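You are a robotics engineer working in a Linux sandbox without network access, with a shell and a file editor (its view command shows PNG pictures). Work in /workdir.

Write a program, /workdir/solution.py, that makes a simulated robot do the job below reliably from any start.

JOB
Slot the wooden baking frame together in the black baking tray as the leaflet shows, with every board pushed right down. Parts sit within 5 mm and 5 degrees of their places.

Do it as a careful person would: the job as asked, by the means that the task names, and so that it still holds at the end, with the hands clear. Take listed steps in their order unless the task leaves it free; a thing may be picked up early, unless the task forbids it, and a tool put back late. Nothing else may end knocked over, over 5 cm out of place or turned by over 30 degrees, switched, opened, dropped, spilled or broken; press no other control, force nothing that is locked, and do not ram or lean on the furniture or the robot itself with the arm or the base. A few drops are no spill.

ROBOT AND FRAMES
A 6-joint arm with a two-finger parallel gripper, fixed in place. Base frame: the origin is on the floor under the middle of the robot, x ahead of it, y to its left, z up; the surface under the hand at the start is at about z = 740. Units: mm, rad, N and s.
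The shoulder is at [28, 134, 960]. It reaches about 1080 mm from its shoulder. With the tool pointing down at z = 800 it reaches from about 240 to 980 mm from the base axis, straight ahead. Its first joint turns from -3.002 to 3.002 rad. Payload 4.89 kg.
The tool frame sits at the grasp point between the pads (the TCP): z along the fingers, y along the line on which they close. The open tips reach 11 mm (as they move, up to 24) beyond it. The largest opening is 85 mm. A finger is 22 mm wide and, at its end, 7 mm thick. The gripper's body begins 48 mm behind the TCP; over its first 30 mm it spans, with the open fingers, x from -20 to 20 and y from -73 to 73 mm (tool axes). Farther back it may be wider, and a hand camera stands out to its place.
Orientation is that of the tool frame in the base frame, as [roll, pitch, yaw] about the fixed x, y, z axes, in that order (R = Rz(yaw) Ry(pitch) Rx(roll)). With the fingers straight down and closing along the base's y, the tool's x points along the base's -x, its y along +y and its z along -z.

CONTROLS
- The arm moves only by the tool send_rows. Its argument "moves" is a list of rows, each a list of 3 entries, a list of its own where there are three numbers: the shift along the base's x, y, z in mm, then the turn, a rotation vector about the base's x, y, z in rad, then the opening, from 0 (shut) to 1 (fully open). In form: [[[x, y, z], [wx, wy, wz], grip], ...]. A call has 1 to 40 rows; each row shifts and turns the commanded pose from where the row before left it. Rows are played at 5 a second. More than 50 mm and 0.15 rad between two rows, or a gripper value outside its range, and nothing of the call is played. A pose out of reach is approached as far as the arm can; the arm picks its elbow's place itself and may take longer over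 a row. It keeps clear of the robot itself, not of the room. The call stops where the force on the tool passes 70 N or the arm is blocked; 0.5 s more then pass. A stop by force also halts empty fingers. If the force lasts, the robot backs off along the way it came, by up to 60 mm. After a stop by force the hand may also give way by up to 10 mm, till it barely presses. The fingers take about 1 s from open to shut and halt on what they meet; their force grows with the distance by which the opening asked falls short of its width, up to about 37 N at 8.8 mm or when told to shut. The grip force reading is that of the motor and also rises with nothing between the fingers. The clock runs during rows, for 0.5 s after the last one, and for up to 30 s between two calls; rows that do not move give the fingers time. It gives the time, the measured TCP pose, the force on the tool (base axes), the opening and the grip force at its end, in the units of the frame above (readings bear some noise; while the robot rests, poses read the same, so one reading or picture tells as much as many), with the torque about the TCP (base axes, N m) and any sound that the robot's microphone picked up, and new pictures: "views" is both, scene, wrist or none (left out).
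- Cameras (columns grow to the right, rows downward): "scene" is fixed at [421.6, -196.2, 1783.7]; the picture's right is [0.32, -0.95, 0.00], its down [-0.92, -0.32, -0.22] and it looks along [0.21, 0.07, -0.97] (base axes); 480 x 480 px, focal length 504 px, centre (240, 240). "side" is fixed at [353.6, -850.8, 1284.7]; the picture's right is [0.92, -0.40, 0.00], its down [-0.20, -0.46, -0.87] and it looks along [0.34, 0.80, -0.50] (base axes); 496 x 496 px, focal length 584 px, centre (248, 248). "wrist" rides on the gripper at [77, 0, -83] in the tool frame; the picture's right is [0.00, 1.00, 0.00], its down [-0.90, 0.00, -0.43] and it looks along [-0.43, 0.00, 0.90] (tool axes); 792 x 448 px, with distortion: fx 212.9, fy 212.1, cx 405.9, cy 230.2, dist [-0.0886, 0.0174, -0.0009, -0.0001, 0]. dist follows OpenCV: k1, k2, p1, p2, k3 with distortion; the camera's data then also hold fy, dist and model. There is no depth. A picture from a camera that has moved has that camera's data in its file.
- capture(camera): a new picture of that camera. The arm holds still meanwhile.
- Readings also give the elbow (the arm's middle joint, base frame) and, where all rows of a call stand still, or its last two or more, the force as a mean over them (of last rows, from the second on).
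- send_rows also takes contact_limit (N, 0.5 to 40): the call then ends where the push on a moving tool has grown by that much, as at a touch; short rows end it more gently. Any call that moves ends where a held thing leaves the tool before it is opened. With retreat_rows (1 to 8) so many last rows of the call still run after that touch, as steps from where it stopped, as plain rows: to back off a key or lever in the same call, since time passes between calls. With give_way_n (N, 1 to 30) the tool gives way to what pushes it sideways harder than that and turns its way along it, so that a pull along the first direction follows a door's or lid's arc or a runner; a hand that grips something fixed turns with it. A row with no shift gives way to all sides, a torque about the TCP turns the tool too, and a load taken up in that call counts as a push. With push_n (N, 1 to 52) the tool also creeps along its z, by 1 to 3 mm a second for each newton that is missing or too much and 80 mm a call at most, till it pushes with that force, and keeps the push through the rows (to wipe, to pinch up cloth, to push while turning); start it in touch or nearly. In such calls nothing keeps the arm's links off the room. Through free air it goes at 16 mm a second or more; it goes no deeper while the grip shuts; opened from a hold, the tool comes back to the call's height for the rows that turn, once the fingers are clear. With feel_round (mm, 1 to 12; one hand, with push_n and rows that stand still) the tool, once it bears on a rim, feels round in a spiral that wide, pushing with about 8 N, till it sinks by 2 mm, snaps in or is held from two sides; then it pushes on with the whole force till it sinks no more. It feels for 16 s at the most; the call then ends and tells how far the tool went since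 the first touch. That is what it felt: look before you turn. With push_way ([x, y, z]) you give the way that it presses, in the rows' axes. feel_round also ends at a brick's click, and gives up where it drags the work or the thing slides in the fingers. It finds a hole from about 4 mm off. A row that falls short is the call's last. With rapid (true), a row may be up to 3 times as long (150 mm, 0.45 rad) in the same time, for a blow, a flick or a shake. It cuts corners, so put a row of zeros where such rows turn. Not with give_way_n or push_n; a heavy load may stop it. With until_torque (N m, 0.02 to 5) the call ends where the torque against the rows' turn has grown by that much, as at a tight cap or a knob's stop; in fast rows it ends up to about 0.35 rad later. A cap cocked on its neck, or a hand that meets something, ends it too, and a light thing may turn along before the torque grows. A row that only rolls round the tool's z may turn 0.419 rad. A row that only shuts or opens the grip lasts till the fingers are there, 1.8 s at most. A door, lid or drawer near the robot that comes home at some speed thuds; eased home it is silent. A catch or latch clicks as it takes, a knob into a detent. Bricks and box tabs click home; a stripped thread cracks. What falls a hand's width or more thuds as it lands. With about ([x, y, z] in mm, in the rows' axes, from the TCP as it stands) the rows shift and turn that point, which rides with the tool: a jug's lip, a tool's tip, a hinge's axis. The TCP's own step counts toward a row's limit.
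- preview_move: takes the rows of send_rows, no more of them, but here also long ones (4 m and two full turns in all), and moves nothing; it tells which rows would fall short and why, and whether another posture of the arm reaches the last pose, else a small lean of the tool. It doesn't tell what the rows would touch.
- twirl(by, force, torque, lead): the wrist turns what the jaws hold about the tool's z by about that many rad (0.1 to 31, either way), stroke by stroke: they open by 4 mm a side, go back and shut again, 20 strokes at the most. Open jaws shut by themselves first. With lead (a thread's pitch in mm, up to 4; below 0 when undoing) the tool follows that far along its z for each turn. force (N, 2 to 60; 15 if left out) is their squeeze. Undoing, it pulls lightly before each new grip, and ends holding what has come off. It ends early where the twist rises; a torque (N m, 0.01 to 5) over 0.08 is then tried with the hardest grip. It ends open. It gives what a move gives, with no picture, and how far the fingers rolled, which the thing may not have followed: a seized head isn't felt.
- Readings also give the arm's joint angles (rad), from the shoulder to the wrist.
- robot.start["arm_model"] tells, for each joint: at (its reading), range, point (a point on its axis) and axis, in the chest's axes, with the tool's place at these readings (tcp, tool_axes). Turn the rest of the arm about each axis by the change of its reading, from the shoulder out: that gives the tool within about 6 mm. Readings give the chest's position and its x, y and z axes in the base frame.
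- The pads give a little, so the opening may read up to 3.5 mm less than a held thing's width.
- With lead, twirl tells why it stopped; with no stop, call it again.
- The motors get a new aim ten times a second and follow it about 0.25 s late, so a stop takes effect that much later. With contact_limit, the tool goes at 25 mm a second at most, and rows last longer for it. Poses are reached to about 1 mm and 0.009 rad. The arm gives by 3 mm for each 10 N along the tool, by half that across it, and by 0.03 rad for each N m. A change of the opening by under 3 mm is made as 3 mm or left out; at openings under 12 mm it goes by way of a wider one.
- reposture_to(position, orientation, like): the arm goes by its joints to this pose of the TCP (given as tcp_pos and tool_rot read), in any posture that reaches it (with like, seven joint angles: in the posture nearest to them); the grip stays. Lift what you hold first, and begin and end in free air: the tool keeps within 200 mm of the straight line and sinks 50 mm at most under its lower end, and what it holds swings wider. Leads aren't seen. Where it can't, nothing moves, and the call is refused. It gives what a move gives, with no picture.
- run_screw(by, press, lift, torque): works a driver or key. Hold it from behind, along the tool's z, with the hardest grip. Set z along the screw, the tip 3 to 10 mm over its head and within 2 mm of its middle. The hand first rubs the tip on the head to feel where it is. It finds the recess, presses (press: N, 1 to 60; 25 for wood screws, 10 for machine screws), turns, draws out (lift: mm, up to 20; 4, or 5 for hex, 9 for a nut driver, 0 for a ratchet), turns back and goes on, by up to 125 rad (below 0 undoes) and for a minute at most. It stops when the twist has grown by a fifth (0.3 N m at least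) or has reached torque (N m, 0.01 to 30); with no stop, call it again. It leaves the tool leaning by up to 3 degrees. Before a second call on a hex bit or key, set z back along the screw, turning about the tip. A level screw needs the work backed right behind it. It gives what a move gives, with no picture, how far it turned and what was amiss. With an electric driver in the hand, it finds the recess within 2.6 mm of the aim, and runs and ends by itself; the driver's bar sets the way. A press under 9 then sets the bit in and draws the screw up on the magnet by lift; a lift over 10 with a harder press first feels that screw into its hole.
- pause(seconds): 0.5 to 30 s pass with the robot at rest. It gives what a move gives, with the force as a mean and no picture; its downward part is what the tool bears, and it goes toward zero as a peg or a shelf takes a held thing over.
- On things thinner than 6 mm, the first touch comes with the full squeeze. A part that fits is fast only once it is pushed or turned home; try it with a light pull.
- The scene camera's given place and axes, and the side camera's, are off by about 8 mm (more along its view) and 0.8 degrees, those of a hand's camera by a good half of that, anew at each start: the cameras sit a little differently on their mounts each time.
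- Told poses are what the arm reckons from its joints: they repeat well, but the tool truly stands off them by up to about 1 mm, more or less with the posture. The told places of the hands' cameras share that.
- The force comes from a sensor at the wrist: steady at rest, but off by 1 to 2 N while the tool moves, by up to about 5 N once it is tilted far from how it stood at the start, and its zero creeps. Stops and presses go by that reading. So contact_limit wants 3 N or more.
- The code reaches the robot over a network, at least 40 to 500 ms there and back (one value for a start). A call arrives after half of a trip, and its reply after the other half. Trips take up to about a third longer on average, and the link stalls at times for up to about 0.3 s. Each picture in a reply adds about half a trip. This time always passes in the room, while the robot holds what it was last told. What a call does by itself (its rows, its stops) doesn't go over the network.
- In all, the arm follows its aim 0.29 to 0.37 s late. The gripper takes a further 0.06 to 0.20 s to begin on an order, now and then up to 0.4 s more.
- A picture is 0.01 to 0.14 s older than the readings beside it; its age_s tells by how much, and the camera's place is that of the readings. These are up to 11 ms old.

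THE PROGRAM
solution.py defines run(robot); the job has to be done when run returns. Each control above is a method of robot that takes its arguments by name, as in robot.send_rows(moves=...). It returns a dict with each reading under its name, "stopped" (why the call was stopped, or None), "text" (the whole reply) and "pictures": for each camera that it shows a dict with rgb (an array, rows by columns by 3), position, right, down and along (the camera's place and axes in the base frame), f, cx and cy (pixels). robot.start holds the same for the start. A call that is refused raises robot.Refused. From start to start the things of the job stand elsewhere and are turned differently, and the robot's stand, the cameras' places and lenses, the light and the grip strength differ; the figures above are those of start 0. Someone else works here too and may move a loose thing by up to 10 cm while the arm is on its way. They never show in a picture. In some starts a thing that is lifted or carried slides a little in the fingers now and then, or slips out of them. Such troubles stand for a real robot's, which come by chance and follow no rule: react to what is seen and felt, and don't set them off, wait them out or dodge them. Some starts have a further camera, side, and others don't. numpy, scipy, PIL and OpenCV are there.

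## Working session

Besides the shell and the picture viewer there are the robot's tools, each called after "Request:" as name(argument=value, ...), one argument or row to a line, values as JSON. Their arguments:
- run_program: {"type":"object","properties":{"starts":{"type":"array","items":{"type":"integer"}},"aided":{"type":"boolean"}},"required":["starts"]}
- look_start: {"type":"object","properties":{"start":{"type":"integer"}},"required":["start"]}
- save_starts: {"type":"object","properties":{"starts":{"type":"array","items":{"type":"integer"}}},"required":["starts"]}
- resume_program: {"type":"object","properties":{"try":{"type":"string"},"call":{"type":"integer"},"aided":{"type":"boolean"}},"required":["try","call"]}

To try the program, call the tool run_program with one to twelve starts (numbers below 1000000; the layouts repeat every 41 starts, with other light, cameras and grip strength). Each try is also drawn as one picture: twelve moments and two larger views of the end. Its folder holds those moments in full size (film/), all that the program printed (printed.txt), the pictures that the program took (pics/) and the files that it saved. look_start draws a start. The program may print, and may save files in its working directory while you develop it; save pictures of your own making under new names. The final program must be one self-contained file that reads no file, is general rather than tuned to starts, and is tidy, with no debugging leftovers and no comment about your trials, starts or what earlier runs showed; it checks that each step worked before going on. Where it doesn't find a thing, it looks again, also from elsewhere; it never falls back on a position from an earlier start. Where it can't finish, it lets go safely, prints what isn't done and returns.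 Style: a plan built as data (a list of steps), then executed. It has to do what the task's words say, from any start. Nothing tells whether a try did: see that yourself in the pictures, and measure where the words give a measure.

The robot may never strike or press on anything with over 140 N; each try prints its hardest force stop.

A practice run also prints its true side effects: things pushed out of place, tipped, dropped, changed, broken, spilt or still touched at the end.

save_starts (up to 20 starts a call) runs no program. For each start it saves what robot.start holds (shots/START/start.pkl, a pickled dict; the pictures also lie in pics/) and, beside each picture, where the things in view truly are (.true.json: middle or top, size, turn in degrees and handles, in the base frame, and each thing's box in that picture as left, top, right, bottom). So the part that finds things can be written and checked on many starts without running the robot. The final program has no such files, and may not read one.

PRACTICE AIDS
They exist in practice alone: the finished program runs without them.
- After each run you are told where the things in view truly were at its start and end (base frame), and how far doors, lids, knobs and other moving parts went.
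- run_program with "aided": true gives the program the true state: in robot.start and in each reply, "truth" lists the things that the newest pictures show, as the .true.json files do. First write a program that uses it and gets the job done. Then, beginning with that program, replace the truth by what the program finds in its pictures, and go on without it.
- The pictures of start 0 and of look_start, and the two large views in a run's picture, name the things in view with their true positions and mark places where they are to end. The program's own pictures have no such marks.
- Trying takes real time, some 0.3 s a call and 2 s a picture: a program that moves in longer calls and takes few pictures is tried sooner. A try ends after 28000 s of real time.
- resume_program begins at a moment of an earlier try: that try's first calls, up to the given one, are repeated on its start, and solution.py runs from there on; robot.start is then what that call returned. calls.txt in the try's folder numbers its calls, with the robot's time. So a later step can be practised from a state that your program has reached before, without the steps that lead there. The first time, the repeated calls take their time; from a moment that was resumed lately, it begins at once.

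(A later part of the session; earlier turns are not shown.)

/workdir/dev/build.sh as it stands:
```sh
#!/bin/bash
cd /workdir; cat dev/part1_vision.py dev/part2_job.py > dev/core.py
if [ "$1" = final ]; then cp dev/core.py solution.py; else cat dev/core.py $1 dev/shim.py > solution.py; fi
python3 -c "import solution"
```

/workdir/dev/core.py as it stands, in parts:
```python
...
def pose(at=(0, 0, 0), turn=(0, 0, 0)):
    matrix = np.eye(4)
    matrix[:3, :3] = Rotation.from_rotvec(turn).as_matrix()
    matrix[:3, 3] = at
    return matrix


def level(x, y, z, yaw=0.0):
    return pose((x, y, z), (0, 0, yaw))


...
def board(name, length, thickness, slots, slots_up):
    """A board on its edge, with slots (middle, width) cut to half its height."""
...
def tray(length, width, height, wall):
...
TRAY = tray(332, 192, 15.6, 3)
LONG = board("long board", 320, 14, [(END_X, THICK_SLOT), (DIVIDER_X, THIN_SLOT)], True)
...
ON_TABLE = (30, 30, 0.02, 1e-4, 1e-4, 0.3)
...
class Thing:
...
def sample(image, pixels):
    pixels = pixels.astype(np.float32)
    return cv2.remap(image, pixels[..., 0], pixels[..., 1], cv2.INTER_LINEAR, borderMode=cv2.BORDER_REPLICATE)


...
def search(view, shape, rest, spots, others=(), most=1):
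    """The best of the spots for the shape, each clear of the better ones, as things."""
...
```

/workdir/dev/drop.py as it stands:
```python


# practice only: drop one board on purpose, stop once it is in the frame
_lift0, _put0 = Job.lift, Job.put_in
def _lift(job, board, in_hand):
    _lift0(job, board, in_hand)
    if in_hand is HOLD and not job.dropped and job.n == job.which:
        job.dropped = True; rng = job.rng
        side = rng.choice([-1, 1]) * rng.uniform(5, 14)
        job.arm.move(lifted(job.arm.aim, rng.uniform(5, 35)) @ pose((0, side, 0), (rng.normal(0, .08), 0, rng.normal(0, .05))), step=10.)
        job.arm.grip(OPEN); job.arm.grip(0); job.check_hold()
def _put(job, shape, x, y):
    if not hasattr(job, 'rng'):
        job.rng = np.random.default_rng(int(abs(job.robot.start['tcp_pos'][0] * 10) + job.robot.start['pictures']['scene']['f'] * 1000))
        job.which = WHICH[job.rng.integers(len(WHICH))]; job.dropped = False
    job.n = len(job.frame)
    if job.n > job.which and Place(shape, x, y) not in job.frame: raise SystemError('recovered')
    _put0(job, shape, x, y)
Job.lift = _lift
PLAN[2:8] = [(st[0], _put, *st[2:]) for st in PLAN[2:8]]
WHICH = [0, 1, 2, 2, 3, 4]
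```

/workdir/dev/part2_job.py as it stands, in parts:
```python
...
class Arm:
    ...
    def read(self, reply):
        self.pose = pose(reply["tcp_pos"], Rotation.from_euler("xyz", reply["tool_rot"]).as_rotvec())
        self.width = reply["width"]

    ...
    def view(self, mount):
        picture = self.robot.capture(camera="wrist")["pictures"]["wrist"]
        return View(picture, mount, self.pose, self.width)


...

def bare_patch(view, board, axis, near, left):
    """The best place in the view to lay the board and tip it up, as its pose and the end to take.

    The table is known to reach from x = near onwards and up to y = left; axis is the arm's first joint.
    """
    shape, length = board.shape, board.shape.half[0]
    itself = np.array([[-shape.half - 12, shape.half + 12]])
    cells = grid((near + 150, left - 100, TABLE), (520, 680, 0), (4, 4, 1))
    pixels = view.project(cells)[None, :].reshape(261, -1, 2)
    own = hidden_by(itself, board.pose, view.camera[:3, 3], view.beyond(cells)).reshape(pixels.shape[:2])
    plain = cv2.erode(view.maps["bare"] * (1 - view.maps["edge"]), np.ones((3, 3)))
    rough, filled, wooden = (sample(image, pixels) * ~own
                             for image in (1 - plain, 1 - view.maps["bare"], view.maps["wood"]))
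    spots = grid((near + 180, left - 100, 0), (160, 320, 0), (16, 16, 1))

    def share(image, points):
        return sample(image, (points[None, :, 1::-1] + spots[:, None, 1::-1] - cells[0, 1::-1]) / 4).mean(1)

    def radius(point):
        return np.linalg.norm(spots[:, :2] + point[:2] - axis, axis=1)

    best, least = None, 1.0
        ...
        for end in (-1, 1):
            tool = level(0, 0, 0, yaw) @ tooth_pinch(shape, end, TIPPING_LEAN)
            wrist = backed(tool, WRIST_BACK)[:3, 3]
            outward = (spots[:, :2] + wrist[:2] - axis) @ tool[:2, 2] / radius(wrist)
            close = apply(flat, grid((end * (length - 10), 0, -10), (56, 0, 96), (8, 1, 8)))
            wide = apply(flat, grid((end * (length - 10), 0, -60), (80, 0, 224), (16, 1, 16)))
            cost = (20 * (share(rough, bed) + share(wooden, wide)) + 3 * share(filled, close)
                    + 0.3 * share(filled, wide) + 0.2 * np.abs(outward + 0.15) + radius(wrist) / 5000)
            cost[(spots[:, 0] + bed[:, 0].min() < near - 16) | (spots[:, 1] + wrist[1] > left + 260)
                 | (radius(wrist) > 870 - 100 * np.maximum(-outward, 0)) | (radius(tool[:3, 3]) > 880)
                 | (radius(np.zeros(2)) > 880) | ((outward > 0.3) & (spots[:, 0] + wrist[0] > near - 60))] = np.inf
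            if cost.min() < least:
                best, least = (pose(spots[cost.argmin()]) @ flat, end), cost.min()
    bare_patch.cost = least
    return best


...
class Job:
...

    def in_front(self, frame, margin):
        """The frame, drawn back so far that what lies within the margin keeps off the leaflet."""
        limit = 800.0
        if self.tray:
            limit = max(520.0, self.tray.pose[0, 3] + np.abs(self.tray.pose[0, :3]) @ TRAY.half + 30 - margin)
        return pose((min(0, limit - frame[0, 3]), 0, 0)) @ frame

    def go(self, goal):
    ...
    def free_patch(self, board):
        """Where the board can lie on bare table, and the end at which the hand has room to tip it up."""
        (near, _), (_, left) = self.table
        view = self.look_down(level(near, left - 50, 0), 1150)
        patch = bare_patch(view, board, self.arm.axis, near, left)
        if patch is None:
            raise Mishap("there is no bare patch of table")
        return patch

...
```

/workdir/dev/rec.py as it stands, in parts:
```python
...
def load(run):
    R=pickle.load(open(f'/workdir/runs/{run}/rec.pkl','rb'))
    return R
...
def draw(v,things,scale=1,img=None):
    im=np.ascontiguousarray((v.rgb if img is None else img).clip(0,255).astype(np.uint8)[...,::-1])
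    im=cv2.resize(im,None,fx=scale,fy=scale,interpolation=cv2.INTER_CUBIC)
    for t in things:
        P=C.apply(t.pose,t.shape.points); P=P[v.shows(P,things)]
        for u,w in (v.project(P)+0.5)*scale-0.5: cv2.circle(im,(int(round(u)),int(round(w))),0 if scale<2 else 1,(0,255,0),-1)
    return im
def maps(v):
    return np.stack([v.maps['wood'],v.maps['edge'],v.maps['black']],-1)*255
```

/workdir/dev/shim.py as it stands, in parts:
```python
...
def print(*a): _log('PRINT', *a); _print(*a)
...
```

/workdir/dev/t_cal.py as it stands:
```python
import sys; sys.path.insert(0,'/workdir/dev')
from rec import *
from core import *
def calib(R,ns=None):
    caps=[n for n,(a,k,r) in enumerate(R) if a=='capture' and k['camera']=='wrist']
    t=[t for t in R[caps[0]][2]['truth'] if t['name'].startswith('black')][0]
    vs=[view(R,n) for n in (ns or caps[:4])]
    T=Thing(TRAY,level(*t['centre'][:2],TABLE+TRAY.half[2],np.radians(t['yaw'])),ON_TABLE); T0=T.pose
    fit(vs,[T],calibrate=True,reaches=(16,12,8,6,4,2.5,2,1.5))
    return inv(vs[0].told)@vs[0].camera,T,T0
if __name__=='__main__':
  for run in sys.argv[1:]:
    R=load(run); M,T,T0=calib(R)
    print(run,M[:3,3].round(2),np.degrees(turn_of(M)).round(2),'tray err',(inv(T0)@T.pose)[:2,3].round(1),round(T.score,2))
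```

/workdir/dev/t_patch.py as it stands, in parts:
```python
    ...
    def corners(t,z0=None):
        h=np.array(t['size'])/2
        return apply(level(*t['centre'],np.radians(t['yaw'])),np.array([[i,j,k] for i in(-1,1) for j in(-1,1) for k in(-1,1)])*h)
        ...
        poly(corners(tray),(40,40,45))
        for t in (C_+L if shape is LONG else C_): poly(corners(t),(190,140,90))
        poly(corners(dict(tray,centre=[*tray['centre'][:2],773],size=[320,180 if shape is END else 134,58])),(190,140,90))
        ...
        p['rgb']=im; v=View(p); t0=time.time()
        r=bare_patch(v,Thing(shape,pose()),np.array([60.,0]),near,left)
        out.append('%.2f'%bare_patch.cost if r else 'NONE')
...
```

```bash
cd /workdir; python3 - <<'E'
import re
p='dev/part2_job.py'; s=open(p).read()
s=s.replace('''def bare_patch(view, board, axis, near, left):
    """The best place in the view to lay the board and tip it up, as its pose and the end to take.

    The table is known to reach from x = near onwards and up to y = left; axis is the arm's first joint.
    """
    shape, length = board.shape, board.shape.half[0]
''','''def bare_patch(view, board, axis, near, far, left):
    """The best place in the view to lay the board and tip it up, as its pose and the end to take.

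    The table is known to reach from x = near onwards and up to y = left, and the leaflet
    stands beyond x = far; axis is the arm's first joint.
    """
    shape, length = board.shape, board.shape.half[0]
''')
s=s.replace('''    rough, filled, wooden = (sample(image, pixels) * ~own
                             for image in (1 - plain, 1 - view.maps["bare"], view.maps["wood"]))
''','''    leaflet = ((cells[:, 0] > far) & (cells[:, 1] < left)).reshape(own.shape)
    rough, filled, wooden = (np.maximum(sample(image, pixels) * ~own, leaflet)
                             for image in (1 - plain, 1 - view.maps["bare"], view.maps["wood"]))
''')
s=s.replace("(spots[:, 1] + wrist[1] > left + 260)","(spots[:, 1] + wrist[1] > left + 320)")
s=s.replace('''    def in_front(self, frame, margin):
        """The frame, drawn back so far that what lies within the margin keeps off the leaflet."""
        limit = 800.0
        if self.tray:
            limit = max(520.0, self.tray.pose[0, 3] + np.abs(self.tray.pose[0, :3]) @ TRAY.half + 30 - margin)
        return pose((min(0, limit - frame[0, 3]), 0, 0)) @ frame
''','''    def far(self):
        """The x beyond which the leaflet may stand."""
        return self.tray.pose[0, 3] + np.abs(self.tray.pose[0, :3]) @ TRAY.half + 30 if self.tray else 800.0

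    def in_front(self, frame, margin):
        """The frame, drawn back so far that what lies within the margin keeps off the leaflet."""
        return pose((min(0, max(520.0, self.far() - margin) - frame[0, 3]), 0, 0)) @ frame
''')
s=s.replace("bare_patch(view, board, self.arm.axis, near, left)","bare_patch(view, board, self.arm.axis, near, self.far(), left)")
open(p,'w').write(s)
p='dev/t_patch.py'; s=open(p).read()
s=s.replace("np.array([60.,0]),near,left)","np.array([60.,0]),near,corners(tray)[:,0].max()+30,left)")
s=s.replace("(C_+L if shape is LONG else C_)","(C_+[min(L,key=lambda t:t['centre'][1])] if shape is LONG else C_)")
open(p,'w').write(s)
E
sed -i 's/rng.uniform(5, 35)/rng.uniform(15, 45)/; s/^WHICH = .*/WHICH = [2, 2, 3, 4]/' dev/drop.py
dev/build.sh dev/drop.py; python3 dev/t_patch.py
```

```text
0 0.84 0.24 | 1 0.37 0.17 | 2 0.53 0.23 | 3 0.26 0.16 | 4 NONE 0.27 | 5 0.17 0.14 | 6 0.61 0.16 | 7 0.17 0.12 | 8 0.55 0.23 | 9 0.68 0.21 | 10 0.51 0.23 | 11 0.53 0.14 | 12 0.27 0.21 | 13 0.75 0.18 | 14 0.22 0.15 | 15 0.68 0.22 | 16 0.79 0.25 | 17 0.52 0.17 | 18 0.34 0.22 | 19 0.60 0.22 | 20 0.68 0.23 | 21 0.13 0.13 | 22 0.33 0.17 | 23 0.33 0.21 | 24 0.40 0.17 | 25 0.83 0.24 | 26 0.19 0.10 | 27 0.30 0.20 | 28 0.31 0.18 | 29 0.51 0.15 | 30 0.45 0.21 | 31 0.58 0.23 | 32 0.28 0.15 | 33 0.57 0.30 | 34 0.11 0.10 | 35 0.41 0.16 | 36 0.85 0.28 | 37 0.47 0.21 | 38 0.54 0.15 | 39 0.24 0.18 | 1.685218095779419
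```

Request:
run_program(
  starts=[0,5,14],
  aided=true,
)

```text
start 0: the program ran to its end; ended at 304 s after 119 calls; force stops 0; side effects: none; picture: runs/017_start0/film.png
truly, at the start (base frame, mm): black baking tray middle [719.0, -71.0, 748.0], turned 171.0 degrees; long board middle [715.0, 265.0, 775.0], turned -10.0 degrees; end board middle [614.0, -374.0, 775.0], turned -90.0 degrees; thin divider middle [550.0, -374.0, 775.0], turned -90.0 degrees; long board middle [704.0, 202.0, 775.0], turned -10.0 degrees; end board middle [742.0, -373.0, 775.0], turned -90.0 degrees; thin divider middle [678.0, -373.0, 775.0], turned -90.0 degrees; drying stand middle [709.0, 233.0, 751.0], turned -10.0 degrees
truly, at the end (base frame, mm): black baking tray middle [719.0, -71.0, 748.0], turned 171.0 degrees; long board middle [711.0, -131.0, 773.0], turned -9.0 degrees; end board middle [614.0, -374.0, 775.0], turned -90.0 degrees; thin divider middle [550.0, -374.0, 775.0], turned -90.0 degrees; long board middle [729.0, -13.0, 773.0], turned -9.0 degrees; end board middle [589.0, -52.0, 773.0], turned 81.0 degrees; thin divider middle [678.0, -373.0, 775.0], turned -90.0 degrees; drying stand middle [709.0, 233.0, 751.0], turned -10.0 degrees; baking frame leaflet middle [1021.0, -123.0, 873.0], turned -93.0 degrees; drying stand middle [646.0, -374.0, 751.0], turned -90.0 degrees
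slot in the first end board: the end board has slipped out of the fingers
recovered

start 5: the program ran to its end; ended at 139 s after 72 calls; force stops 0; side effects: none; picture: runs/017_start5/film.png
truly, at the start (base frame, mm): black baking tray middle [619.0, -84.0, 748.0], turned -26.0 degrees; long board middle [719.0, 240.0, 775.0], turned 12.0 degrees; end board middle [536.0, -425.0, 775.0], turned -94.0 degrees; thin divider middle [472.0, -420.0, 775.0], turned -94.0 degrees; long board middle [733.0, 177.0, 775.0], turned 12.0 degrees; end board middle [664.0, -434.0, 775.0], turned -94.0 degrees; thin divider middle [600.0, -430.0, 775.0], turned -94.0 degrees; drying stand middle [568.0, -427.0, 751.0], turned -94.0 degrees
truly, at the end (base frame, mm): black baking tray middle [619.0, -84.0, 748.0], turned -26.0 degrees; long board middle [594.0, -139.0, 773.0], turned -26.0 degrees; end board middle [536.0, -425.0, 775.0], turned -94.0 degrees; thin divider middle [472.0, -420.0, 775.0], turned -94.0 degrees; long board middle [646.0, -30.0, 773.0], turned -26.0 degrees; end board middle [502.0, -27.0, 773.0], turned -116.0 degrees; thin divider middle [600.0, -430.0, 775.0], turned -94.0 degrees; drying stand middle [726.0, 209.0, 751.0], turned 12.0 degrees; baking frame leaflet middle [952.0, -114.0, 873.0], turned -97.0 degrees; drying stand middle [568.0, -427.0, 751.0], turned -94.0 degrees
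recovered

start 14: the program ran to its end; ended at 144 s after 73 calls; force stops 0; side effects: none; picture: runs/017_start14/film.png
truly, at the start (base frame, mm): black baking tray middle [658.0, -71.0, 748.0], turned 159.0 degrees; long board middle [731.0, 296.0, 775.0], turned 12.0 degrees; end board middle [567.0, -373.0, 775.0], turned -74.0 degrees; thin divider middle [506.0, -391.0, 775.0], turned -74.0 degrees; long board middle [744.0, 233.0, 775.0], turned 12.0 degrees; end board middle [690.0, -338.0, 775.0], turned -74.0 degrees; thin divider middle [629.0, -356.0, 775.0], turned -74.0 degrees; drying stand middle [598.0, -364.0, 751.0], turned -74.0 degrees
truly, at the end (base frame, mm): black baking tray middle [658.0, -71.0, 748.0], turned 159.0 degrees; long board middle [636.0, -128.0, 773.0], turned -21.0 degrees; end board middle [567.0, -373.0, 775.0], turned -74.0 degrees; thin divider middle [506.0, -391.0, 775.0], turned -74.0 degrees; long board middle [677.0, -15.0, 773.0], turned -20.0 degrees; end board middle [533.0, -25.0, 773.0], turned -110.0 degrees; thin divider middle [629.0, -356.0, 775.0], turned -74.0 degrees; baking frame leaflet middle [975.0, -93.0, 873.0], turned -92.0 degrees; drying stand middle [738.0, 264.0, 751.0], turned 12.0 degrees; drying stand middle [598.0, -364.0, 751.0], turned -74.0 degrees
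recovered
```

```bash
cd /workdir; dev/lg 017_start0 slipped 6 110 190
```

```text
  #58 t136 n4 d[0.0, 0.0, 25.0]  -> [742.8, -372.1, 817.7] F [-0.3, 0.0, -1.1] w 14.1  
  #59 t139 n7 d[11.1, 0.0, 42.9]  -> [754.1, -372.2, 860.7] F [0.0, 0.4, -0.9] w 14.1  
  #60 t141 n4 d[0.0, 0.0, 0.0]  -> [754.0, -372.2, 860.5] F [0.2, 0.5, 0.0] w 38.5  
  #61 t144 n4 d[0.0, 0.0, 0.0]  -> [754.0, -372.2, 860.5] F [0.2, 0.5, 0.1] w 0.0  
  #62 t146 n4 d[0.0, 0.0, 0.0]  -> [754.0, -372.2, 860.5] F [0.2, 0.5, 0.1] w 38.1  
  #63 t149 n7 d[-1.9, 0.1, 41.0]  -> [751.9, -371.9, 901.4] F [0.0, 0.2, -0.4] w 38.1  
PRINT slot in the first end board: the end board has slipped out of the fingers
== fetch ['end board']
  #64 t151 n5 d[-95.7, 76.3, 58.2]  -> [656.3, -294.9, 959.4] F [0.3, 0.4, 0.4] w 38.1  
  #65 capture wrist
     TRUTH end b(795 -374 750 y-96 t96)
   sight_standing 3.8s t(679.1 -372.3 775.4 y-89.65 p0.00 r0.07)0.89 t(550.8 -373.2 774.9 y-89.63 p-0.00 r-0.15)0.90 e(615.0 -372.9 774.9 y-89.64 p0.00 r-0.21)0.84
   maybe_fallen 9.3s e(788.6 -371.1 760.6 y86.11 p0.00 r60.00)0.98 e(798.1 -373.2 747.0 y81.88 p0.00 r90.00)0.98 e(784.6 -371.8 769.0 y83.83 p0.00 r90.00)0.94 e(787.1 -377.5 768.6 y84.97 p0.
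  #66 t169 n15 d[185.5, -129.5, -60.0]  -> [841.6, -425.0, 899.6] F [-0.2, 0.1, 0.7] w 38.1  
  #67 capture wrist
  #68 t172 n5 d[27.9, 109.0, 0.0]  -> [870.1, -316.0, 899.6] F [0.2, -0.1, 0.6] w 38.1  
  #69 capture wrist
   sight_fallen 1.7s e(796.1 -372.8 750.2 y83.60 p0.10 r-83.24)0.83
== stand_up ['end board']
  #70 t179 n19 d[-251.3, 557.7, 250.0]  -> [618.5, 242.0, 1148.6] F [0.4, 0.0, 0.3] w 38.1  
  #71 capture wrist
   patch (657.3 431.2 747.0 y15.00 p0.00 r90.00) -165.0 1
== lay_flat ['end board', '']
== pinch ['end board', '']
  #72 t187 n23 d[162.5, -691.5, -336.5]  -> [781.0, -449.6, 811.9] F [-0.3, 0.9, 0.3] w 29.9  
  #73 t189 n1 d[0.0, 0.0, 0.0]  -> [781.1, -449.6, 812.0] F [-0.3, 0.8, 0.3] w 29.9  
  #76 t195 n11 d[-4.8, 0.5, -40.7] cl6 -> [776.6, -450.1, 775.2] F [-0.3, 0.0, 3.3] w 29.9  
  #77 t197 n4 d[0.0, 0.0, 0.0]  -> [776.9, -450.2, 774.8] F [0.2, 0.4, 3.2] w 22.4  
  #78 t199 n4 d[0.0, 0.0, 25.0]  -> [776.0, -450.0, 797.9] F [0.3, 0.6, -1.3] w 22.4  
  #79 t208 n40 d[-38.9, 887.9, 10.2]  -> [736.7, 437.9, 807.9] F [-0.1, -0.2, -0.5] w 22.4  
  #80 t209 n1 d[0.0, 0.0, 0.0]  -> [736.8, 437.9, 808.0] F [0.1, -0.2, -0.2] w 22.4  
== lower ['']
  #81 t212 n9 d[0.0, 0.0, -31.0] cl6 -> [736.8, 438.2, 777.4] F [0.3, 0.2, -1.1] w 22.4  
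  #82 t215 n8 d[0.0, 0.0, -9.0] cl4 -> [736.3, 438.1, 770.4] F [0.2, 0.6, 0.8] w 22.4 STOP in row 8: 
  #83 t217 n4 d[0.0, 0.0, 0.0]  -> [736.3, 438.1, 770.4] F [0.6, 0.4, 0.3] w 30.8  
  #84 t220 n7 d[0.1, 0.0, 41.0]  -> [736.4, 438.3, 811.3] F [0.4, 0.3, 0.4] w 30.8  
  #85 t222 n7 d[-99.0, 67.5, 88.6]  -> [637.6, 505.6, 900.1] F [0.6, 0.0, -0.2] w 30.8  
  #86 capture wrist
     TRUTH end b(656 431 747 y15 t90)
== pinch ['end board', '']
  #87 t230 n29 d[-60.1, -80.6, -94.1]  -> [577.6, 424.2, 806.1] F [-0.2, 0.8, 1.7] w 30.8  
  #88 t231 n1 d[0.0, 0.0, 0.0]  -> [577.6, 424.1, 806.3] F [-0.2, 0.8, 1.7] w 30.8  
  #90 t236 n11 d[5.2, -19.8, -35.5] cl6 -> [582.8, 405.1, 771.7] F [-0.3, 2.1, 4.0] w 30.8  
  #91 t238 n4 d[0.0, 0.0, 0.0]  -> [582.7, 405.2, 771.4] F [-0.5, 1.0, 3.9] w 22.4  
  #92 t240 n4 d[0.0, 0.0, 25.0]  -> [582.5, 405.1, 795.9] F [0.1, 0.8, 0.2] w 22.4  
  #93 t244 n16 d[4.3, -16.2, -21.1]  -> [587.6, 388.7, 774.3] F [1.5, -2.4, -2.0] w 22.4  
== lower ['']
  #95 t248 n8 d[0.0, 0.0, -9.0] cl4 -> [587.3, 389.0, 763.4] F [1.5, -2.4, -0.4] w 22.4 STOP in row 8: 
  #96 t251 n4 d[0.0, 0.0, 0.0]  -> [587.3, 388.9, 763.4] F [1.5, -2.4, -0.8] w 30.8  
  #97 t253 n7 d[8.9, -34.4, 20.4]  -> [596.9, 354.6, 783.8] F [1.5, -1.7, -1.1] w 30.8  
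  #98 t259 n23 d[136.1, 96.2, 176.2]  -> [732.4, 450.6, 958.7] F [0.4, 0.5, 0.0] w 37.6  
  #99 capture wrist
     TRUTH end b(657 434 769 y15 t0)
   sight_standing 0.6s e(659.2 435.0 769.0 y14.97 p-0.00 r-0.00)0.93
  #100 t263 n7 d[-73.1, -15.8, -132.0]  -> [659.0, 434.9, 827.1] F [-0.3, 0.2, 0.7] w 37.6  
  #101 capture wrist
  #104 t270 n11 d[0.0, 0.0, -41.0] cl6 -> [658.4, 434.9, 787.3] F [0.3, 0.0, 0.0] w 37.6  
  #105 t273 n4 d[0.0, 0.0, 0.0]  -> [658.4, 434.9, 787.4] F [0.1, 0.3, 0.2] w 14.1  
   grasped (658.6 435.0 769.2 y14.79 p0.01 r0.00)
  #106 t274 n4 d[0.0, 0.0, 25.0]  -> [658.3, 434.8, 812.5] F [0.5, 0.3, -1.4] w 14.1  
== put_down ['end board']
  #107 t280 n23 d[-69.2, -485.9, 82.8]  -> [589.3, -52.1, 894.8] F [0.5, 0.3, -0.9] w 14.1  
  #108 capture wrist
     TRUTH end b(589 -52 876 y81 t0)
   held (1.1 -0.6 -0.2 y0.03 p0.00 r0.00) 0.84
   tray (719.9 -70.1 747.8 y-8.77 p-0.00 r-0.00) 0.99 l(0.1 0.3 -0.0 y0.00 p-0.01 r0.41)0.96 l(-0.1 0.5 0.0 y0.12 p0.01 r-0.05)0.67
  #109 t283 n4 d[-0.8, -0.6, -37.8]  -> [588.7, -52.2, 857.3] F [0.8, 0.6, -0.8] w 14.1  
  #110 capture wrist
     TRUTH end b(589 -53 839 y81 t0)
   held (0.5 -0.6 -0.6 y-0.03 p0.00 r0.00) 0.91
  #114 t292 n18 d[0.0, 0.0, -61.0] cl6 -> [589.0, -51.0, 818.0] F [-0.6, 0.0, -0.2] w 14.1 STOP in row 13: 
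  #115 t295 n10 d[-0.3, 0.0, -21.4] cl14 -> [588.8, -51.5, 796.9] F [0.5, 0.3, -0.4] w 14.1  
  #116 t298 n11 d[0.0, 0.0, -13.0] cl10 -> [589.0, -51.4, 791.6] F [0.0, 0.5, 1.2] w 14.1 STOP in row 9: 
  #117 t300 n4 d[0.0, 0.0, 0.0]  -> [588.9, -51.5, 791.7] F [0.3, 0.1, 0.4] w 38.5  
  #118 t303 n9 d[138.8, 32.6, 108.4]  -> [727.5, -18.8, 899.8] F [-0.1, 0.1, 0.1] w 38.5  
  #119 capture wrist
     TRUTH end b(589 -52 773 y81 t0) long (711 -131 773 y-9 t0) long (729 -13 773 y-9 t0)
   tray (720.0 -70.6 747.8 y-8.75 p-0.00 r-0.00) 1.0 l(-0.5 0.6 -0.1 y0.11 p-0.01 r0.38)0.89 l(-0.6 0.4 -0.1 y-0.00 p0.02 r-0.09)0.76 e(1.0 0.2 0.1 y0.23 p-0.00 r0.02)0.80
PRINT recovered
```

View /workdir/runs/017_start0/film.png

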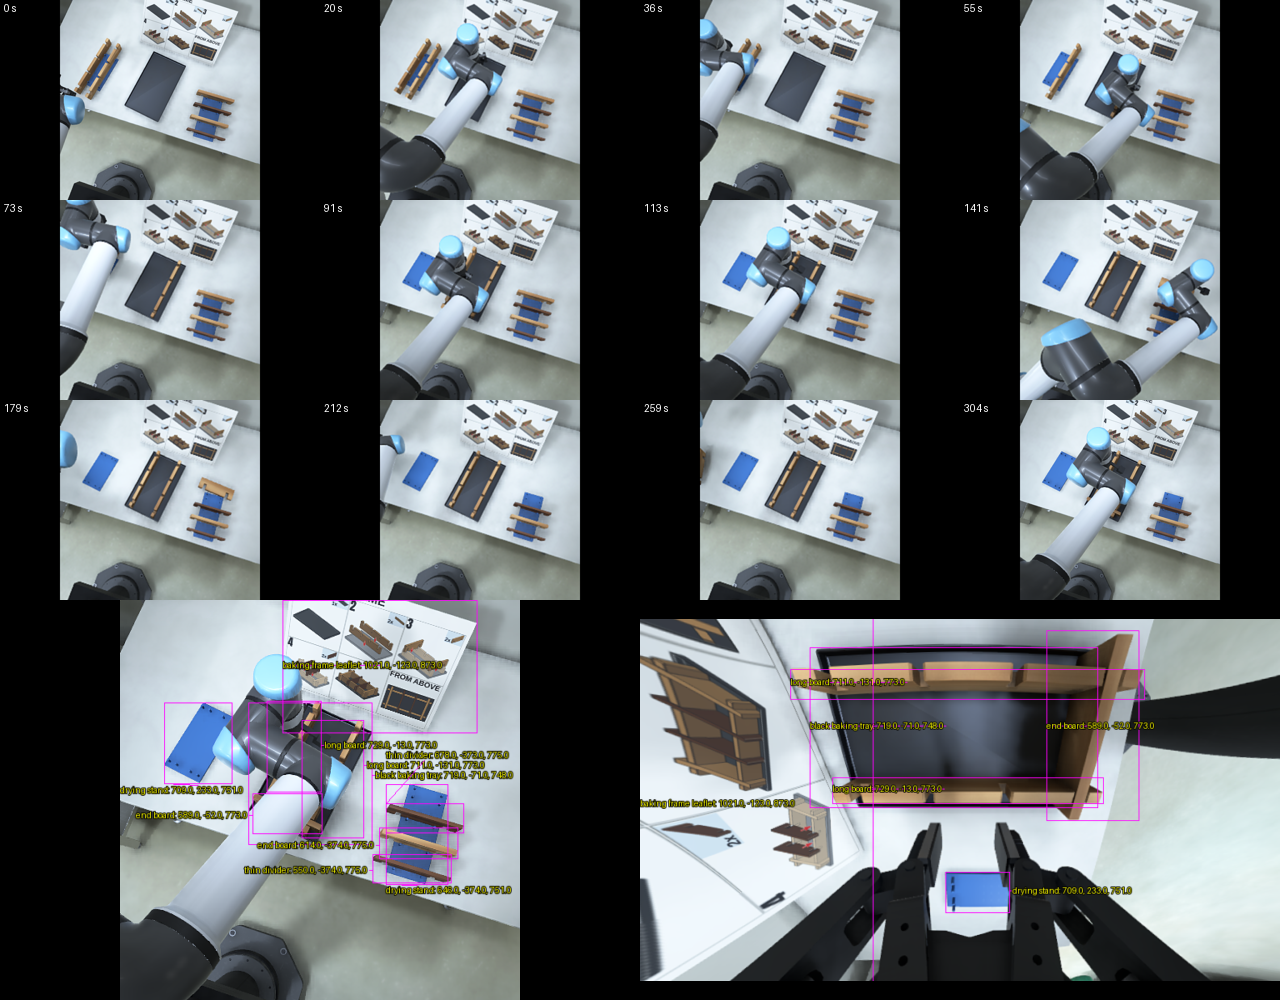

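```bash
cd /workdir; for s in 5 14; do grep -A30 "fetch \['end" runs/017_start$s/log.txt | grep -v " n2 d" | sed -n 9,24p | cut -c1-170; echo; done
```

```text
   grasped (664.4 -432.7 774.9 y85.48 p0.02 r-0.17)
  #56 t111 n4 d[0.0, 0.0, 25.0]  -> [663.1, -433.1, 817.9] F [0.4, -0.9, -1.1] w 14.0  
  #57 t113 n5 d[-6.2, 0.5, 20.5]  -> [657.1, -432.3, 837.9] F [-0.1, -0.3, -1.1] w 14.0  
  #58 t115 n4 d[0.0, 0.0, 0.0]  -> [657.1, -432.3, 837.9] F [0.0, -0.4, -0.2] w 38.4  
  #59 t117 n4 d[0.0, 0.0, 0.0]  -> [657.1, -432.3, 837.9] F [-0.0, -0.4, 0.2] w 14.0  
== put_down ['end board']
  #60 t122 n19 d[-157.1, 407.9, 56.6]  -> [500.0, -24.7, 894.7] F [0.5, -1.1, -0.8] w 14.0  
  #61 capture wrist
     TRUTH end b(499 -28 847 y-116 t2)
   held (-1.9 0.1 -28.9 y-0.21 p-0.00 r-0.00) 0.93
   tray (619.4 -82.8 747.8 y-25.79 p-0.00 r-0.00) 0.99 l(0.1 -0.2 -0.0 y-0.13 p-0.04 r0.27)0.95 l(-0.2 -1.1 0.1 y-0.21 p-0.02 r0.03)0.69
  #63 capture wrist
     TRUTH end b(501 -27 839 y-116 t2)
   held (-1.7 0.4 -28.8 y-0.23 p0.00 r-0.00) 0.95
  #67 t130 n18 d[0.0, 0.0, -61.0] {'contact_limit': 6} -> [502.4, -23.5, 846.8] F [0.2, -0.2, -0.7] w 14.0 STOP in row 13: the force on the tool changed by as much as was
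  #68 t133 n10 d[-0.3, 0.4, -22.0] {'contact_limit': 14} -> [502.7, -22.7, 825.9] F [0.5, -0.7, -0.2] w 14.0  

   grasped (690.4 -338.2 775.3 y-74.07 p0.02 r0.13)
  #58 t118 n4 d[0.0, 0.0, 25.0]  -> [690.7, -338.0, 818.1] F [-0.4, -0.5, -2.3] w 14.0  
  #59 t119 n3 d[-8.1, -2.3, 16.6]  -> [682.3, -341.1, 834.8] F [-0.3, -0.3, -1.8] w 14.0  
  #60 t121 n4 d[0.0, 0.0, 0.0]  -> [682.4, -341.1, 834.8] F [-0.3, -0.3, -0.8] w 38.4  
  #61 t123 n4 d[0.0, 0.0, 0.0]  -> [682.4, -341.1, 834.9] F [-0.1, -0.3, -0.4] w 14.0  
== put_down ['end board']
  #62 t127 n17 d[-149.6, 315.5, 60.1]  -> [532.6, -25.1, 894.2] F [-1.1, -0.4, -1.5] w 14.0  
  #63 capture wrist
     TRUTH end b(532 -24 850 y-110 t1)
   held (0.1 -0.7 -25.3 y-0.27 p0.00 r0.00) 0.93
   tray (657.7 -72.3 747.8 y-20.94 p0.00 r0.00) 0.99 l(0.5 0.5 0.2 y0.03 p-0.01 r0.36)0.92 l(1.6 0.4 -0.0 y0.18 p0.02 r0.09)0.60
  #64 t129 n3 d[-0.3, -0.3, -12.7]  -> [532.7, -26.0, 881.8] F [-0.7, -1.0, -1.7] w 14.0  
  #65 capture wrist
     TRUTH end b(532 -25 838 y-110 t1)
   held (0.2 -0.4 -25.6 y-0.28 p0.00 r0.00) 0.92
  #69 t137 n18 d[0.0, 0.0, -61.0] {'contact_limit': 6} -> [533.0, -25.9, 821.9] F [-0.5, -0.4, -1.6] w 14.0  
```

```bash
cd /workdir; python3 - <<'E'
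import re,glob,numpy as np
rows=[]
for f in sorted(glob.glob('runs/01[4-7]_*/log.txt')):
    L=open(f).read().split('\n'); prev=''
    for i,l in enumerate(L):
        if l.startswith('   tray'):
            held=any(x.startswith('   held') for x in L[max(0,i-2):i+2])
            B=re.findall(r'([let])\((\S+) (\S+) (\S+) y(\S+) p(\S+) r(\S+)\)(\S+)',l)
            for k,b in enumerate(B): rows.append((f[5:17],held,len(B),k,*map(float,b[1:])))
import collections
R=[r for r in rows if not r[1]]
for name,sel in (('just placed long',lambda r:r[2]<=2 and r[3]==r[2]-1),('long later',lambda r:r[2]>2 and r[3]<2),('just placed cross',lambda r:r[2]>2 and r[3]==r[2]-1),('cross later',lambda r:r[3]>=2 and r[3]<r[2]-1)):
    A=np.array([r[4:] for r in R if sel(r)]); print(name,len(A),'max',np.abs(A[:,:6]).max(0),'p95',np.percentile(np.abs(A[:,:6]),95,axis=0).round(1),'score',np.percentile(A[:,6],[0,5,50]))
A=np.array([r[4:] for r in rows if r[1] and r[3]<2]); print('rails with held',len(A),np.percentile(A[:,6],[0,5,50]))
E
```

```text
just placed long 51 max [2.1  1.5  0.3  0.6  0.01 0.27] p95 [1.5 1.3 0.2 0.3 0.  0.2] score [0.61 0.67 0.81]
long later 166 max [7.4  2.7  0.7  0.71 0.07 0.71] p95 [2.8 1.7 0.6 0.5 0.  0.6] score [0.58   0.6625 0.81  ]
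just placed cross 83 max [2.7  7.3  0.2  1.   0.   0.14] p95 [2.3 2.2 0.2 0.8 0.  0.1] score [0.47  0.631 0.82 ]
cross later 114 max [4.4  6.9  0.5  4.15 0.02 0.4 ] p95 [2.4 2.5 0.3 0.7 0.  0.3] score [0.09  0.713 0.85 ]
rails with held 206 [0.51 0.65 0.86]
```

```bash
cd /workdir; grep -l -E "^   tray.* [et]\(-?[0-9.]+ -?[4-9]\.[0-9] |^   tray.* l\(-?[4-9]\.|\)0\.[0-3][0-9]" runs/01[4-7]_*/log.txt; for r in $(grep -l -E "^   tray.* [et]\(-?[0-9.]+ -?[4-9]\.[0-9] " runs/01[4-7]_*/log.txt); do echo $r; grep -E "^   tray" $r | tail -7 | cut -c1-330; done; grep -B3 -E "^   tray.*\)0\.[0-3][0-9]" runs/01[4-7]_*/log.txt | cut -c1-380 | head
```

```text
runs/014_start12/log.txt
runs/014_start9/log.txt
runs/016_start0/log.txt
runs/016_start14/log.txt
runs/016_start5/log.txt
runs/017_start0/log.txt
runs/017_start14/log.txt
runs/017_start5/log.txt
runs/014_start12/log.txt
   tray (741.1 -86.7 747.8 y89.11 p-0.00 r0.00) 1.0 l(-0.7 -0.5 -0.0 y0.05 p-0.00 r0.26)0.85 l(-1.3 -0.9 -0.2 y0.03 p-0.02 r-0.28)0.88 e(-0.5 0.7 -0.1 y-0.39 p-0.00 r0.06)0.88
   tray (741.3 -80.5 747.8 y89.05 p-0.00 r0.00) 0.87 l(-6.9 -0.4 0.2 y0.09 p0.02 r0.26)0.95 l(-7.2 -1.2 -0.1 y0.12 p-0.00 r-0.33)0.91 e(-0.5 6.4 -0.1 y-0.43 p-0.00 r0.11)0.80
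   tray (741.0 -80.5 747.8 y89.12 p-0.00 r0.00) 1.0 l(-6.6 -0.7 -0.0 y0.12 p0.02 r0.25)0.84 l(-7.4 -1.2 -0.3 y0.12 p-0.01 r-0.39)0.88 e(-0.5 6.9 -0.0 y-0.41 p-0.01 r0.14)0.93 e(-1.1 7.3 -0.1 y-0.22 p-0.00 r0.09)0.92
   tray (740.9 -86.7 747.8 y89.09 p-0.00 r0.00) 1.0 l(-1.0 -0.7 0.1 y0.12 p0.01 r0.25)0.89 l(-1.6 -1.5 -0.2 y0.19 p-0.02 r-0.45)0.86 e(-0.5 1.0 -0.0 y-0.49 p-0.00 r0.21)0.70 e(-1.2 1.7 -0.1 y-0.12 p-0.00 r0.13)0.89
   tray (741.2 -86.4 747.8 y89.09 p-0.00 r0.00) 1.0 l(-1.1 -1.1 -0.1 y0.00 p0.01 r0.25)0.85 l(-1.8 -1.7 -0.3 y-0.00 p-0.01 r-0.50)0.89 e(-1.0 1.4 -0.1 y-0.35 p-0.01 r0.24)0.94 e(-1.3 1.8 -0.1 y-0.18 p-0.01 r0.19)0.91 t(-1.6 1.0 -0.0 y-0.23 p-0.00 r0.05)0.71
   tray (741.2 -87.2 747.8 y89.16 p-0.00 r0.00) 0.99 l(-0.1 -1.0 -0.0 y-0.06 p0.02 r0.25)0.90 l(-1.0 -1.7 -0.2 y-0.00 p-0.01 r-0.53)0.85 e(-1.1 0.3 -0.2 y-0.45 p-0.01 r0.27)0.82 e(-1.2 0.8 -0.1 y-0.30 p-0.00 r0.25)0.71 t(-1.7 0.1 -0.0 y-0.31 p-0.00 r0.11)0.84
   tray (741.0 -87.1 747.8 y89.10 p-0.00 r0.00) 1.0 l(0.1 -1.3 -0.3 y0.02 p0.02 r0.22)0.89 l(-0.6 -1.7 -0.3 y0.01 p-0.01 r-0.54)0.85 e(-1.0 0.3 -0.2 y-0.36 p-0.01 r0.29)0.89 e(-1.4 0.6 -0.1 y-0.20 p-0.00 r0.21)0.83 t(-1.7 -0.0 -0.0 y-0.23 p-0.01 r0.15)0.68 t(-1.8 0.4 -0.0 y-0.55 p-0.00 r0.05)0.71
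runs/014_start9/log.txt
   tray (711.3 -62.5 747.8 y-17.05 p0.00 r-0.00) 0.99 l(1.5 -0.1 -0.2 y0.05 p-0.02 r0.30)0.83 l(0.4 -0.3 -0.1 y-0.01 p0.01 r-0.05)0.68 e(-0.1 -1.5 0.1 y-0.48 p-0.00 r0.05)0.78
   tray (711.6 -62.6 747.8 y-17.10 p0.00 r-0.00) 0.99 l(2.4 -0.2 -0.0 y0.08 p0.00 r0.29)0.88 l(1.3 -0.6 0.0 y0.03 p0.03 r-0.00)0.79 e(-0.3 -2.3 0.1 y-0.41 p-0.01 r0.12)0.86
   tray (712.4 -62.5 747.8 y-17.06 p0.00 r-0.00) 1.0 l(3.2 -0.3 -0.2 y0.10 p0.01 r0.31)0.86 l(1.6 -0.5 -0.1 y0.08 p0.04 r-0.00)0.72 e(-0.1 -2.5 0.2 y-0.65 p-0.01 r0.16)0.79 e(-0.7 -2.2 -0.0 y-0.85 p-0.00 r0.09)0.94
   tray (711.1 -62.4 747.8 y-17.03 p0.00 r-0.00) 0.97 l(2.2 -0.4 -0.2 y0.02 p0.00 r0.31)0.89 l(0.5 -0.6 -0.1 y0.09 p0.04 r0.02)0.81 e(-0.4 -1.3 0.2 y-0.56 p-0.01 r0.19)0.87 e(-0.8 -1.3 -0.1 y-0.87 p-0.01 r0.15)0.89
   tray (712.2 -62.6 747.8 y-17.06 p0.00 r-0.00) 1.0 l(2.9 -0.3 -0.3 y0.12 p0.01 r0.34)0.91 l(1.4 -0.6 -0.1 y0.07 p0.05 r0.06)0.76 e(-0.1 -2.2 0.3 y-0.66 p-0.02 r0.22)0.79 e(-0.8 -1.8 -0.0 y-0.84 p-0.01 r0.20)0.94 t(-0.5 -1.9 -0.0 y-1.00 p-0.00 r0.07)0.83
   tray (734.0 -69.2 747.8 y-17.86 p0.00 r-0.00) 0.97 l(-0.3 -0.7 -0.3 y-0.01 p0.03 r0.35)0.94 l(-0.8 -1.1 0.1 y-0.04 p0.06 r0.11)0.87 e(-0.8 0.1 0.3 y-0.02 p-0.02 r0.22)0.92 e(-1.0 0.8 -0.0 y-0.02 p-0.00 r0.22)0.91 t(0.3 -0.3 -0.0 y-2.08 p-0.00 r0.06)0.13
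   tray (734.6 -69.4 747.8 y-17.84 p0.00 r-0.00) 1.0 l(0.6 -0.9 -0.4 y0.00 p0.03 r0.32)0.80 l(0.1 -1.2 -0.0 y-0.00 p0.06 r0.09)0.80 e(-0.7 -0.4 0.3 y-0.07 p-0.02 r0.24)0.82 e(-0.7 0.3 -0.1 y-0.09 p-0.00 r0.25)0.92 t(4.4 5.2 -0.0 y4.15 p0.01 r0.06)0.09 t(-1.4 -0.2 -0.0 y-0.16 p0.00 r0.00)0.88
runs/014_start9/log.txt-  #188 capture wrist
runs/014_start9/log.txt-     TRUTH thin (774 -83 872 y70 t0)
runs/014_start9/log.txt-   held (0.9 -1.4 -6.1 y0.00 p0.00 r0.00) 0.76
runs/014_start9/log.txt:   tray (734.0 -69.2 747.8 y-17.86 p0.00 r-0.00) 0.97 l(-0.3 -0.7 -0.3 y-0.01 p0.03 r0.35)0.94 l(-0.8 -1.1 0.1 y-0.04 p0.06 r0.11)0.87 e(-0.8 0.1 0.3 y-0.02 p-0.02 r0.22)0.92 e(-1.0 0.8 -0.0 y-0.02 p-0.00 r0.22)0.91 t(0.3 -0.3 -0.0 y-2.08 p-0.00 r0.06)0.13
--
runs/014_start9/log.txt-  #197 t362 n7 d[-25.2, 62.5, 111.2]  -> [749.2, -19.2, 900.9] F [0.6, -0.7, -0.2] w 38.1  
runs/014_start9/log.txt-  #198 capture wrist
runs/014_start9/log.txt-     TRUTH long (752 -10 773 y-18 t0) thin (775 -81 773 y72 t0)
runs/014_start9/log.txt:   tray (734.6 -69.4 747.8 y-17.84 p0.00 r-0.00) 1.0 l(0.6 -0.9 -0.4 y0.00 p0.03 r0.32)0.80 l(0.1 -1.2 -0.0 y-0.00 p0.06 r0.09)0.80 e(-0.7 -0.4 0.3 y-0.07 p-0.02 r0.24)0.82 e(-0.7 0.3 -0.1 y-0.09 p-0.00 r0.25)0.92 t(4.4 5.2 -0.0 y4.15 p0.01 r0.06)0.09 t(-1.4 -0.2 -0.0 y-0.16 p0.00 r0.00)0.88
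```

```bash
cd /workdir; grep -v " n2 d" runs/014_start9/log.txt | grep -B62 -m1 "tray (734.0" | cut -c1-170 | sed "s/{'contact_limit': \([0-9]*\)}/cl\1/; s/the force on the tool changed.*//"
```

```text
  #150 t260 n11 d[0.0, 0.0, -41.0] cl6 -> [648.1, -415.3, 792.1] F [0.1, -0.1, 0.3] w 38.1  
  #151 t262 n4 d[0.0, 0.0, 0.0]  -> [648.1, -415.3, 792.1] F [0.2, -0.2, 0.3] w 8.8  
   grasped (648.2 -414.9 775.3 y75.61 p0.01 r0.00)
  #152 t264 n4 d[0.0, 0.0, 25.0]  -> [647.8, -415.1, 817.0] F [-0.2, -0.3, -1.3] w 8.8  
== put_down ['thin divider']
  #153 t271 n31 d[20.0, 366.3, 76.7]  -> [667.2, -48.0, 893.7] F [0.1, -0.5, -0.6] w 8.8  
  #154 capture wrist
     TRUTH thin (667 -48 873 y72 t0)
   held (-0.4 -1.3 -4.3 y-0.07 p-0.00 r0.00) 0.74
   tray (711.1 -62.4 747.8 y-17.03 p0.00 r-0.00) 0.97 l(2.2 -0.4 -0.2 y0.02 p0.00 r0.31)0.89 l(0.5 -0.6 -0.1 y0.09 p0.04 r0.02)0.81 e(-0.4 -1.3 0.2 y-0.56 p-0.01 r0.19)0.
  #155 t273 n4 d[-1.3, 0.7, -33.7]  -> [665.5, -47.5, 861.0] F [0.0, -0.2, -0.2] w 8.8  
  #156 capture wrist
     TRUTH thin (666 -47 840 y72 t0)
   held (-0.6 -1.5 -5.7 y0.07 p-0.00 r0.00) 0.76
  #160 t282 n18 d[0.0, 0.0, -61.0] cl6 -> [666.9, -48.1, 802.2] F [-0.1, -0.4, -0.3] w 8.8  
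  #161 t285 n11 d[0.0, 0.0, -13.0] cl10 -> [667.1, -47.9, 794.1] F [0.0, -0.4, 1.0] w 8.8 STOP in row 11: 
  #162 t287 n4 d[0.0, 0.0, 0.0]  -> [667.1, -47.9, 794.1] F [0.2, -0.1, 0.4] w 38.1  
  #163 t289 n7 d[59.3, 35.2, 105.9]  -> [726.6, -12.7, 899.8] F [0.1, -0.6, 0.0] w 38.1  
  #164 capture wrist
     TRUTH thin (667 -48 773 y72 t0)
   tray (712.2 -62.6 747.8 y-17.06 p0.00 r-0.00) 1.0 l(2.9 -0.3 -0.3 y0.12 p0.01 r0.34)0.91 l(1.4 -0.6 -0.1 y0.07 p0.05 r0.06)0.76 e(-0.1 -2.2 0.3 y-0.66 p-0.02 r0.22)0.7
== fetch ['thin divider']
  #165 t293 n13 d[-70.8, -372.1, 0.0]  -> [655.1, -385.3, 899.6] F [0.1, 0.0, 0.0] w 38.1  
  #166 capture wrist
   sight thin divider guess (647.6 -415.7 775.1 y75.58 p0.00 r0.07) None
  #167 t296 n5 d[0.0, 0.0, 100.0]  -> [655.2, -384.8, 1000.0] F [-0.1, 0.0, -0.5] w 38.1  
  #168 capture wrist
   sight thin divider guess (647.6 -415.7 775.1 y75.58 p0.00 r0.07) None
PRINT slot in the second divider: the thin divider is not where it was
== fetch ['thin divider']
  #169 t302 n21 d[-355.6, 634.7, 30.0]  -> [299.1, 250.6, 1030.6] F [0.3, -0.9, 0.0] w 38.1  
  #170 capture scene
   found (712.2 -62.6 747.8 y-17.06 p0.00 r-0.00) [('thin', '(666.0 -42.7 775.0 y71.59 p0.00 r0.00)', 0.65)]
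  #171 t308 n15 d[376.1, -262.3, -130.0]  -> [674.9, -12.2, 900.3] F [-0.2, -0.6, 0.2] w 38.1  
  #172 capture wrist
   sight thin divider guess (666.0 -42.7 775.0 y71.59 p0.00 r0.00) None
  #173 t310 n5 d[0.0, 0.0, 100.0]  -> [674.9, -12.2, 1000.3] F [0.4, 0.1, -0.5] w 38.1  
  #174 capture wrist
   sight thin divider guess (666.0 -42.7 775.0 y71.59 p0.00 r0.00) ('(668.1 -48.1 774.9 y71.86 p-0.00 r-0.00)', 0.85)
  #175 t313 n7 d[-8.1, -35.8, -166.1]  -> [666.5, -47.8, 834.6] F [0.3, -0.7, 0.0] w 38.1  
  #176 capture wrist
  #179 t318 n11 d[0.0, 0.0, -41.0] cl6 -> [668.5, -49.5, 791.6] F [0.1, -0.4, 0.2] w 38.1  
  #180 t321 n4 d[0.0, 0.0, 0.0]  -> [668.5, -49.5, 791.6] F [-0.1, -0.4, 0.2] w 8.8  
   grasped (668.2 -49.3 774.7 y71.91 p-0.01 r-0.00)
  #181 t323 n8 d[24.9, -6.3, 0.0] cl8 -> [691.8, -55.7, 791.7] F [-3.9, 0.9, 0.5] w 8.8  
  #182 t324 n4 d[0.0, 0.0, 25.0]  -> [692.3, -55.8, 815.4] F [-2.7, 0.6, -2.5] w 8.8  
== put_down ['thin divider']
  #183 t326 n7 d[59.2, -18.8, 77.3]  -> [751.8, -74.2, 893.9] F [-0.4, -0.4, -1.0] w 8.8  
  #184 capture wrist
     TRUTH black(731 -68 748 y-18 t0) end b(608 -27 773 y-108 t0) end b(859 -108 773 y-108 t0) long (715 -125 773 y-18 t0) long (752 -11 773 y-18 t0) thin (752 -73 873 y7
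   held (0.7 -1.4 -5.4 y0.01 p-0.00 r0.00) 0.71
   sight baking tray guess (712.2 -62.6 747.8 y-17.06 p0.00 r-0.00) None
PRINT slot in the second divider: the tray is not where it was
  #185 t334 n21 d[-452.3, 324.4, 135.0]  -> [299.7, 249.9, 1029.7] F [0.3, -0.4, -0.8] w 8.8  
  #186 capture scene
     TRUTH thin (301 250 1008 y0 t0)
   found (734.8 -70.6 747.8 y-19.08 p0.00 r0.00) []
== put_down ['thin divider']
  #187 t344 n23 d[474.6, -333.8, -135.0]  -> [774.1, -84.3, 893.5] F [-0.2, -0.4, -0.8] w 8.8  
  #188 capture wrist
     TRUTH thin (774 -83 872 y70 t0)
   held (0.9 -1.4 -6.1 y0.00 p0.00 r0.00) 0.76
   tray (734.0 -69.2 747.8 y-17.86 p0.00 r-0.00) 0.97 l(-0.3 -0.7 -0.3 y-0.01 p0.03 r0.35)0.94 l(-0.8 -1.1 0.1 y-0.04 p0.06 r0.11)0.87 e(-0.8 0.1 0.3 y-0.02 p-0.02 r0.22)
```

```bash
cd /workdir; grep -n -B4 "tray (741.[03] -80.5" runs/014_start12/log.txt | grep capture; python3 - <<'E'
import sys,re; sys.path.insert(0,'dev')
from rec import *
from core import *
from t_cal import calib
R=load('014_start12'); M,T,T0=calib(R)
L=open('runs/014_start12/log.txt').read().split('\n')
ns=[]
for i,l in enumerate(L):
    if re.search(r'tray \(741.[03] -80.5',l):
        ns.append(int([re.match(r'  #(\d+) capture',x).group(1) for x in L[i-4:i] if 'capture' in x][-1]))
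ims=[]
for n in ns:
    v=view(R,n,M); t=Thing(TRAY,level(741.1,-86.7,747.8,np.radians(89.1)),ON_TABLE)
    ims.append(draw(v,[t]))
cv2.imwrite('dev/t.png',np.hstack(ims))
E
```

```text
137-  #90 capture wrist
153-  #101 capture wrist
```

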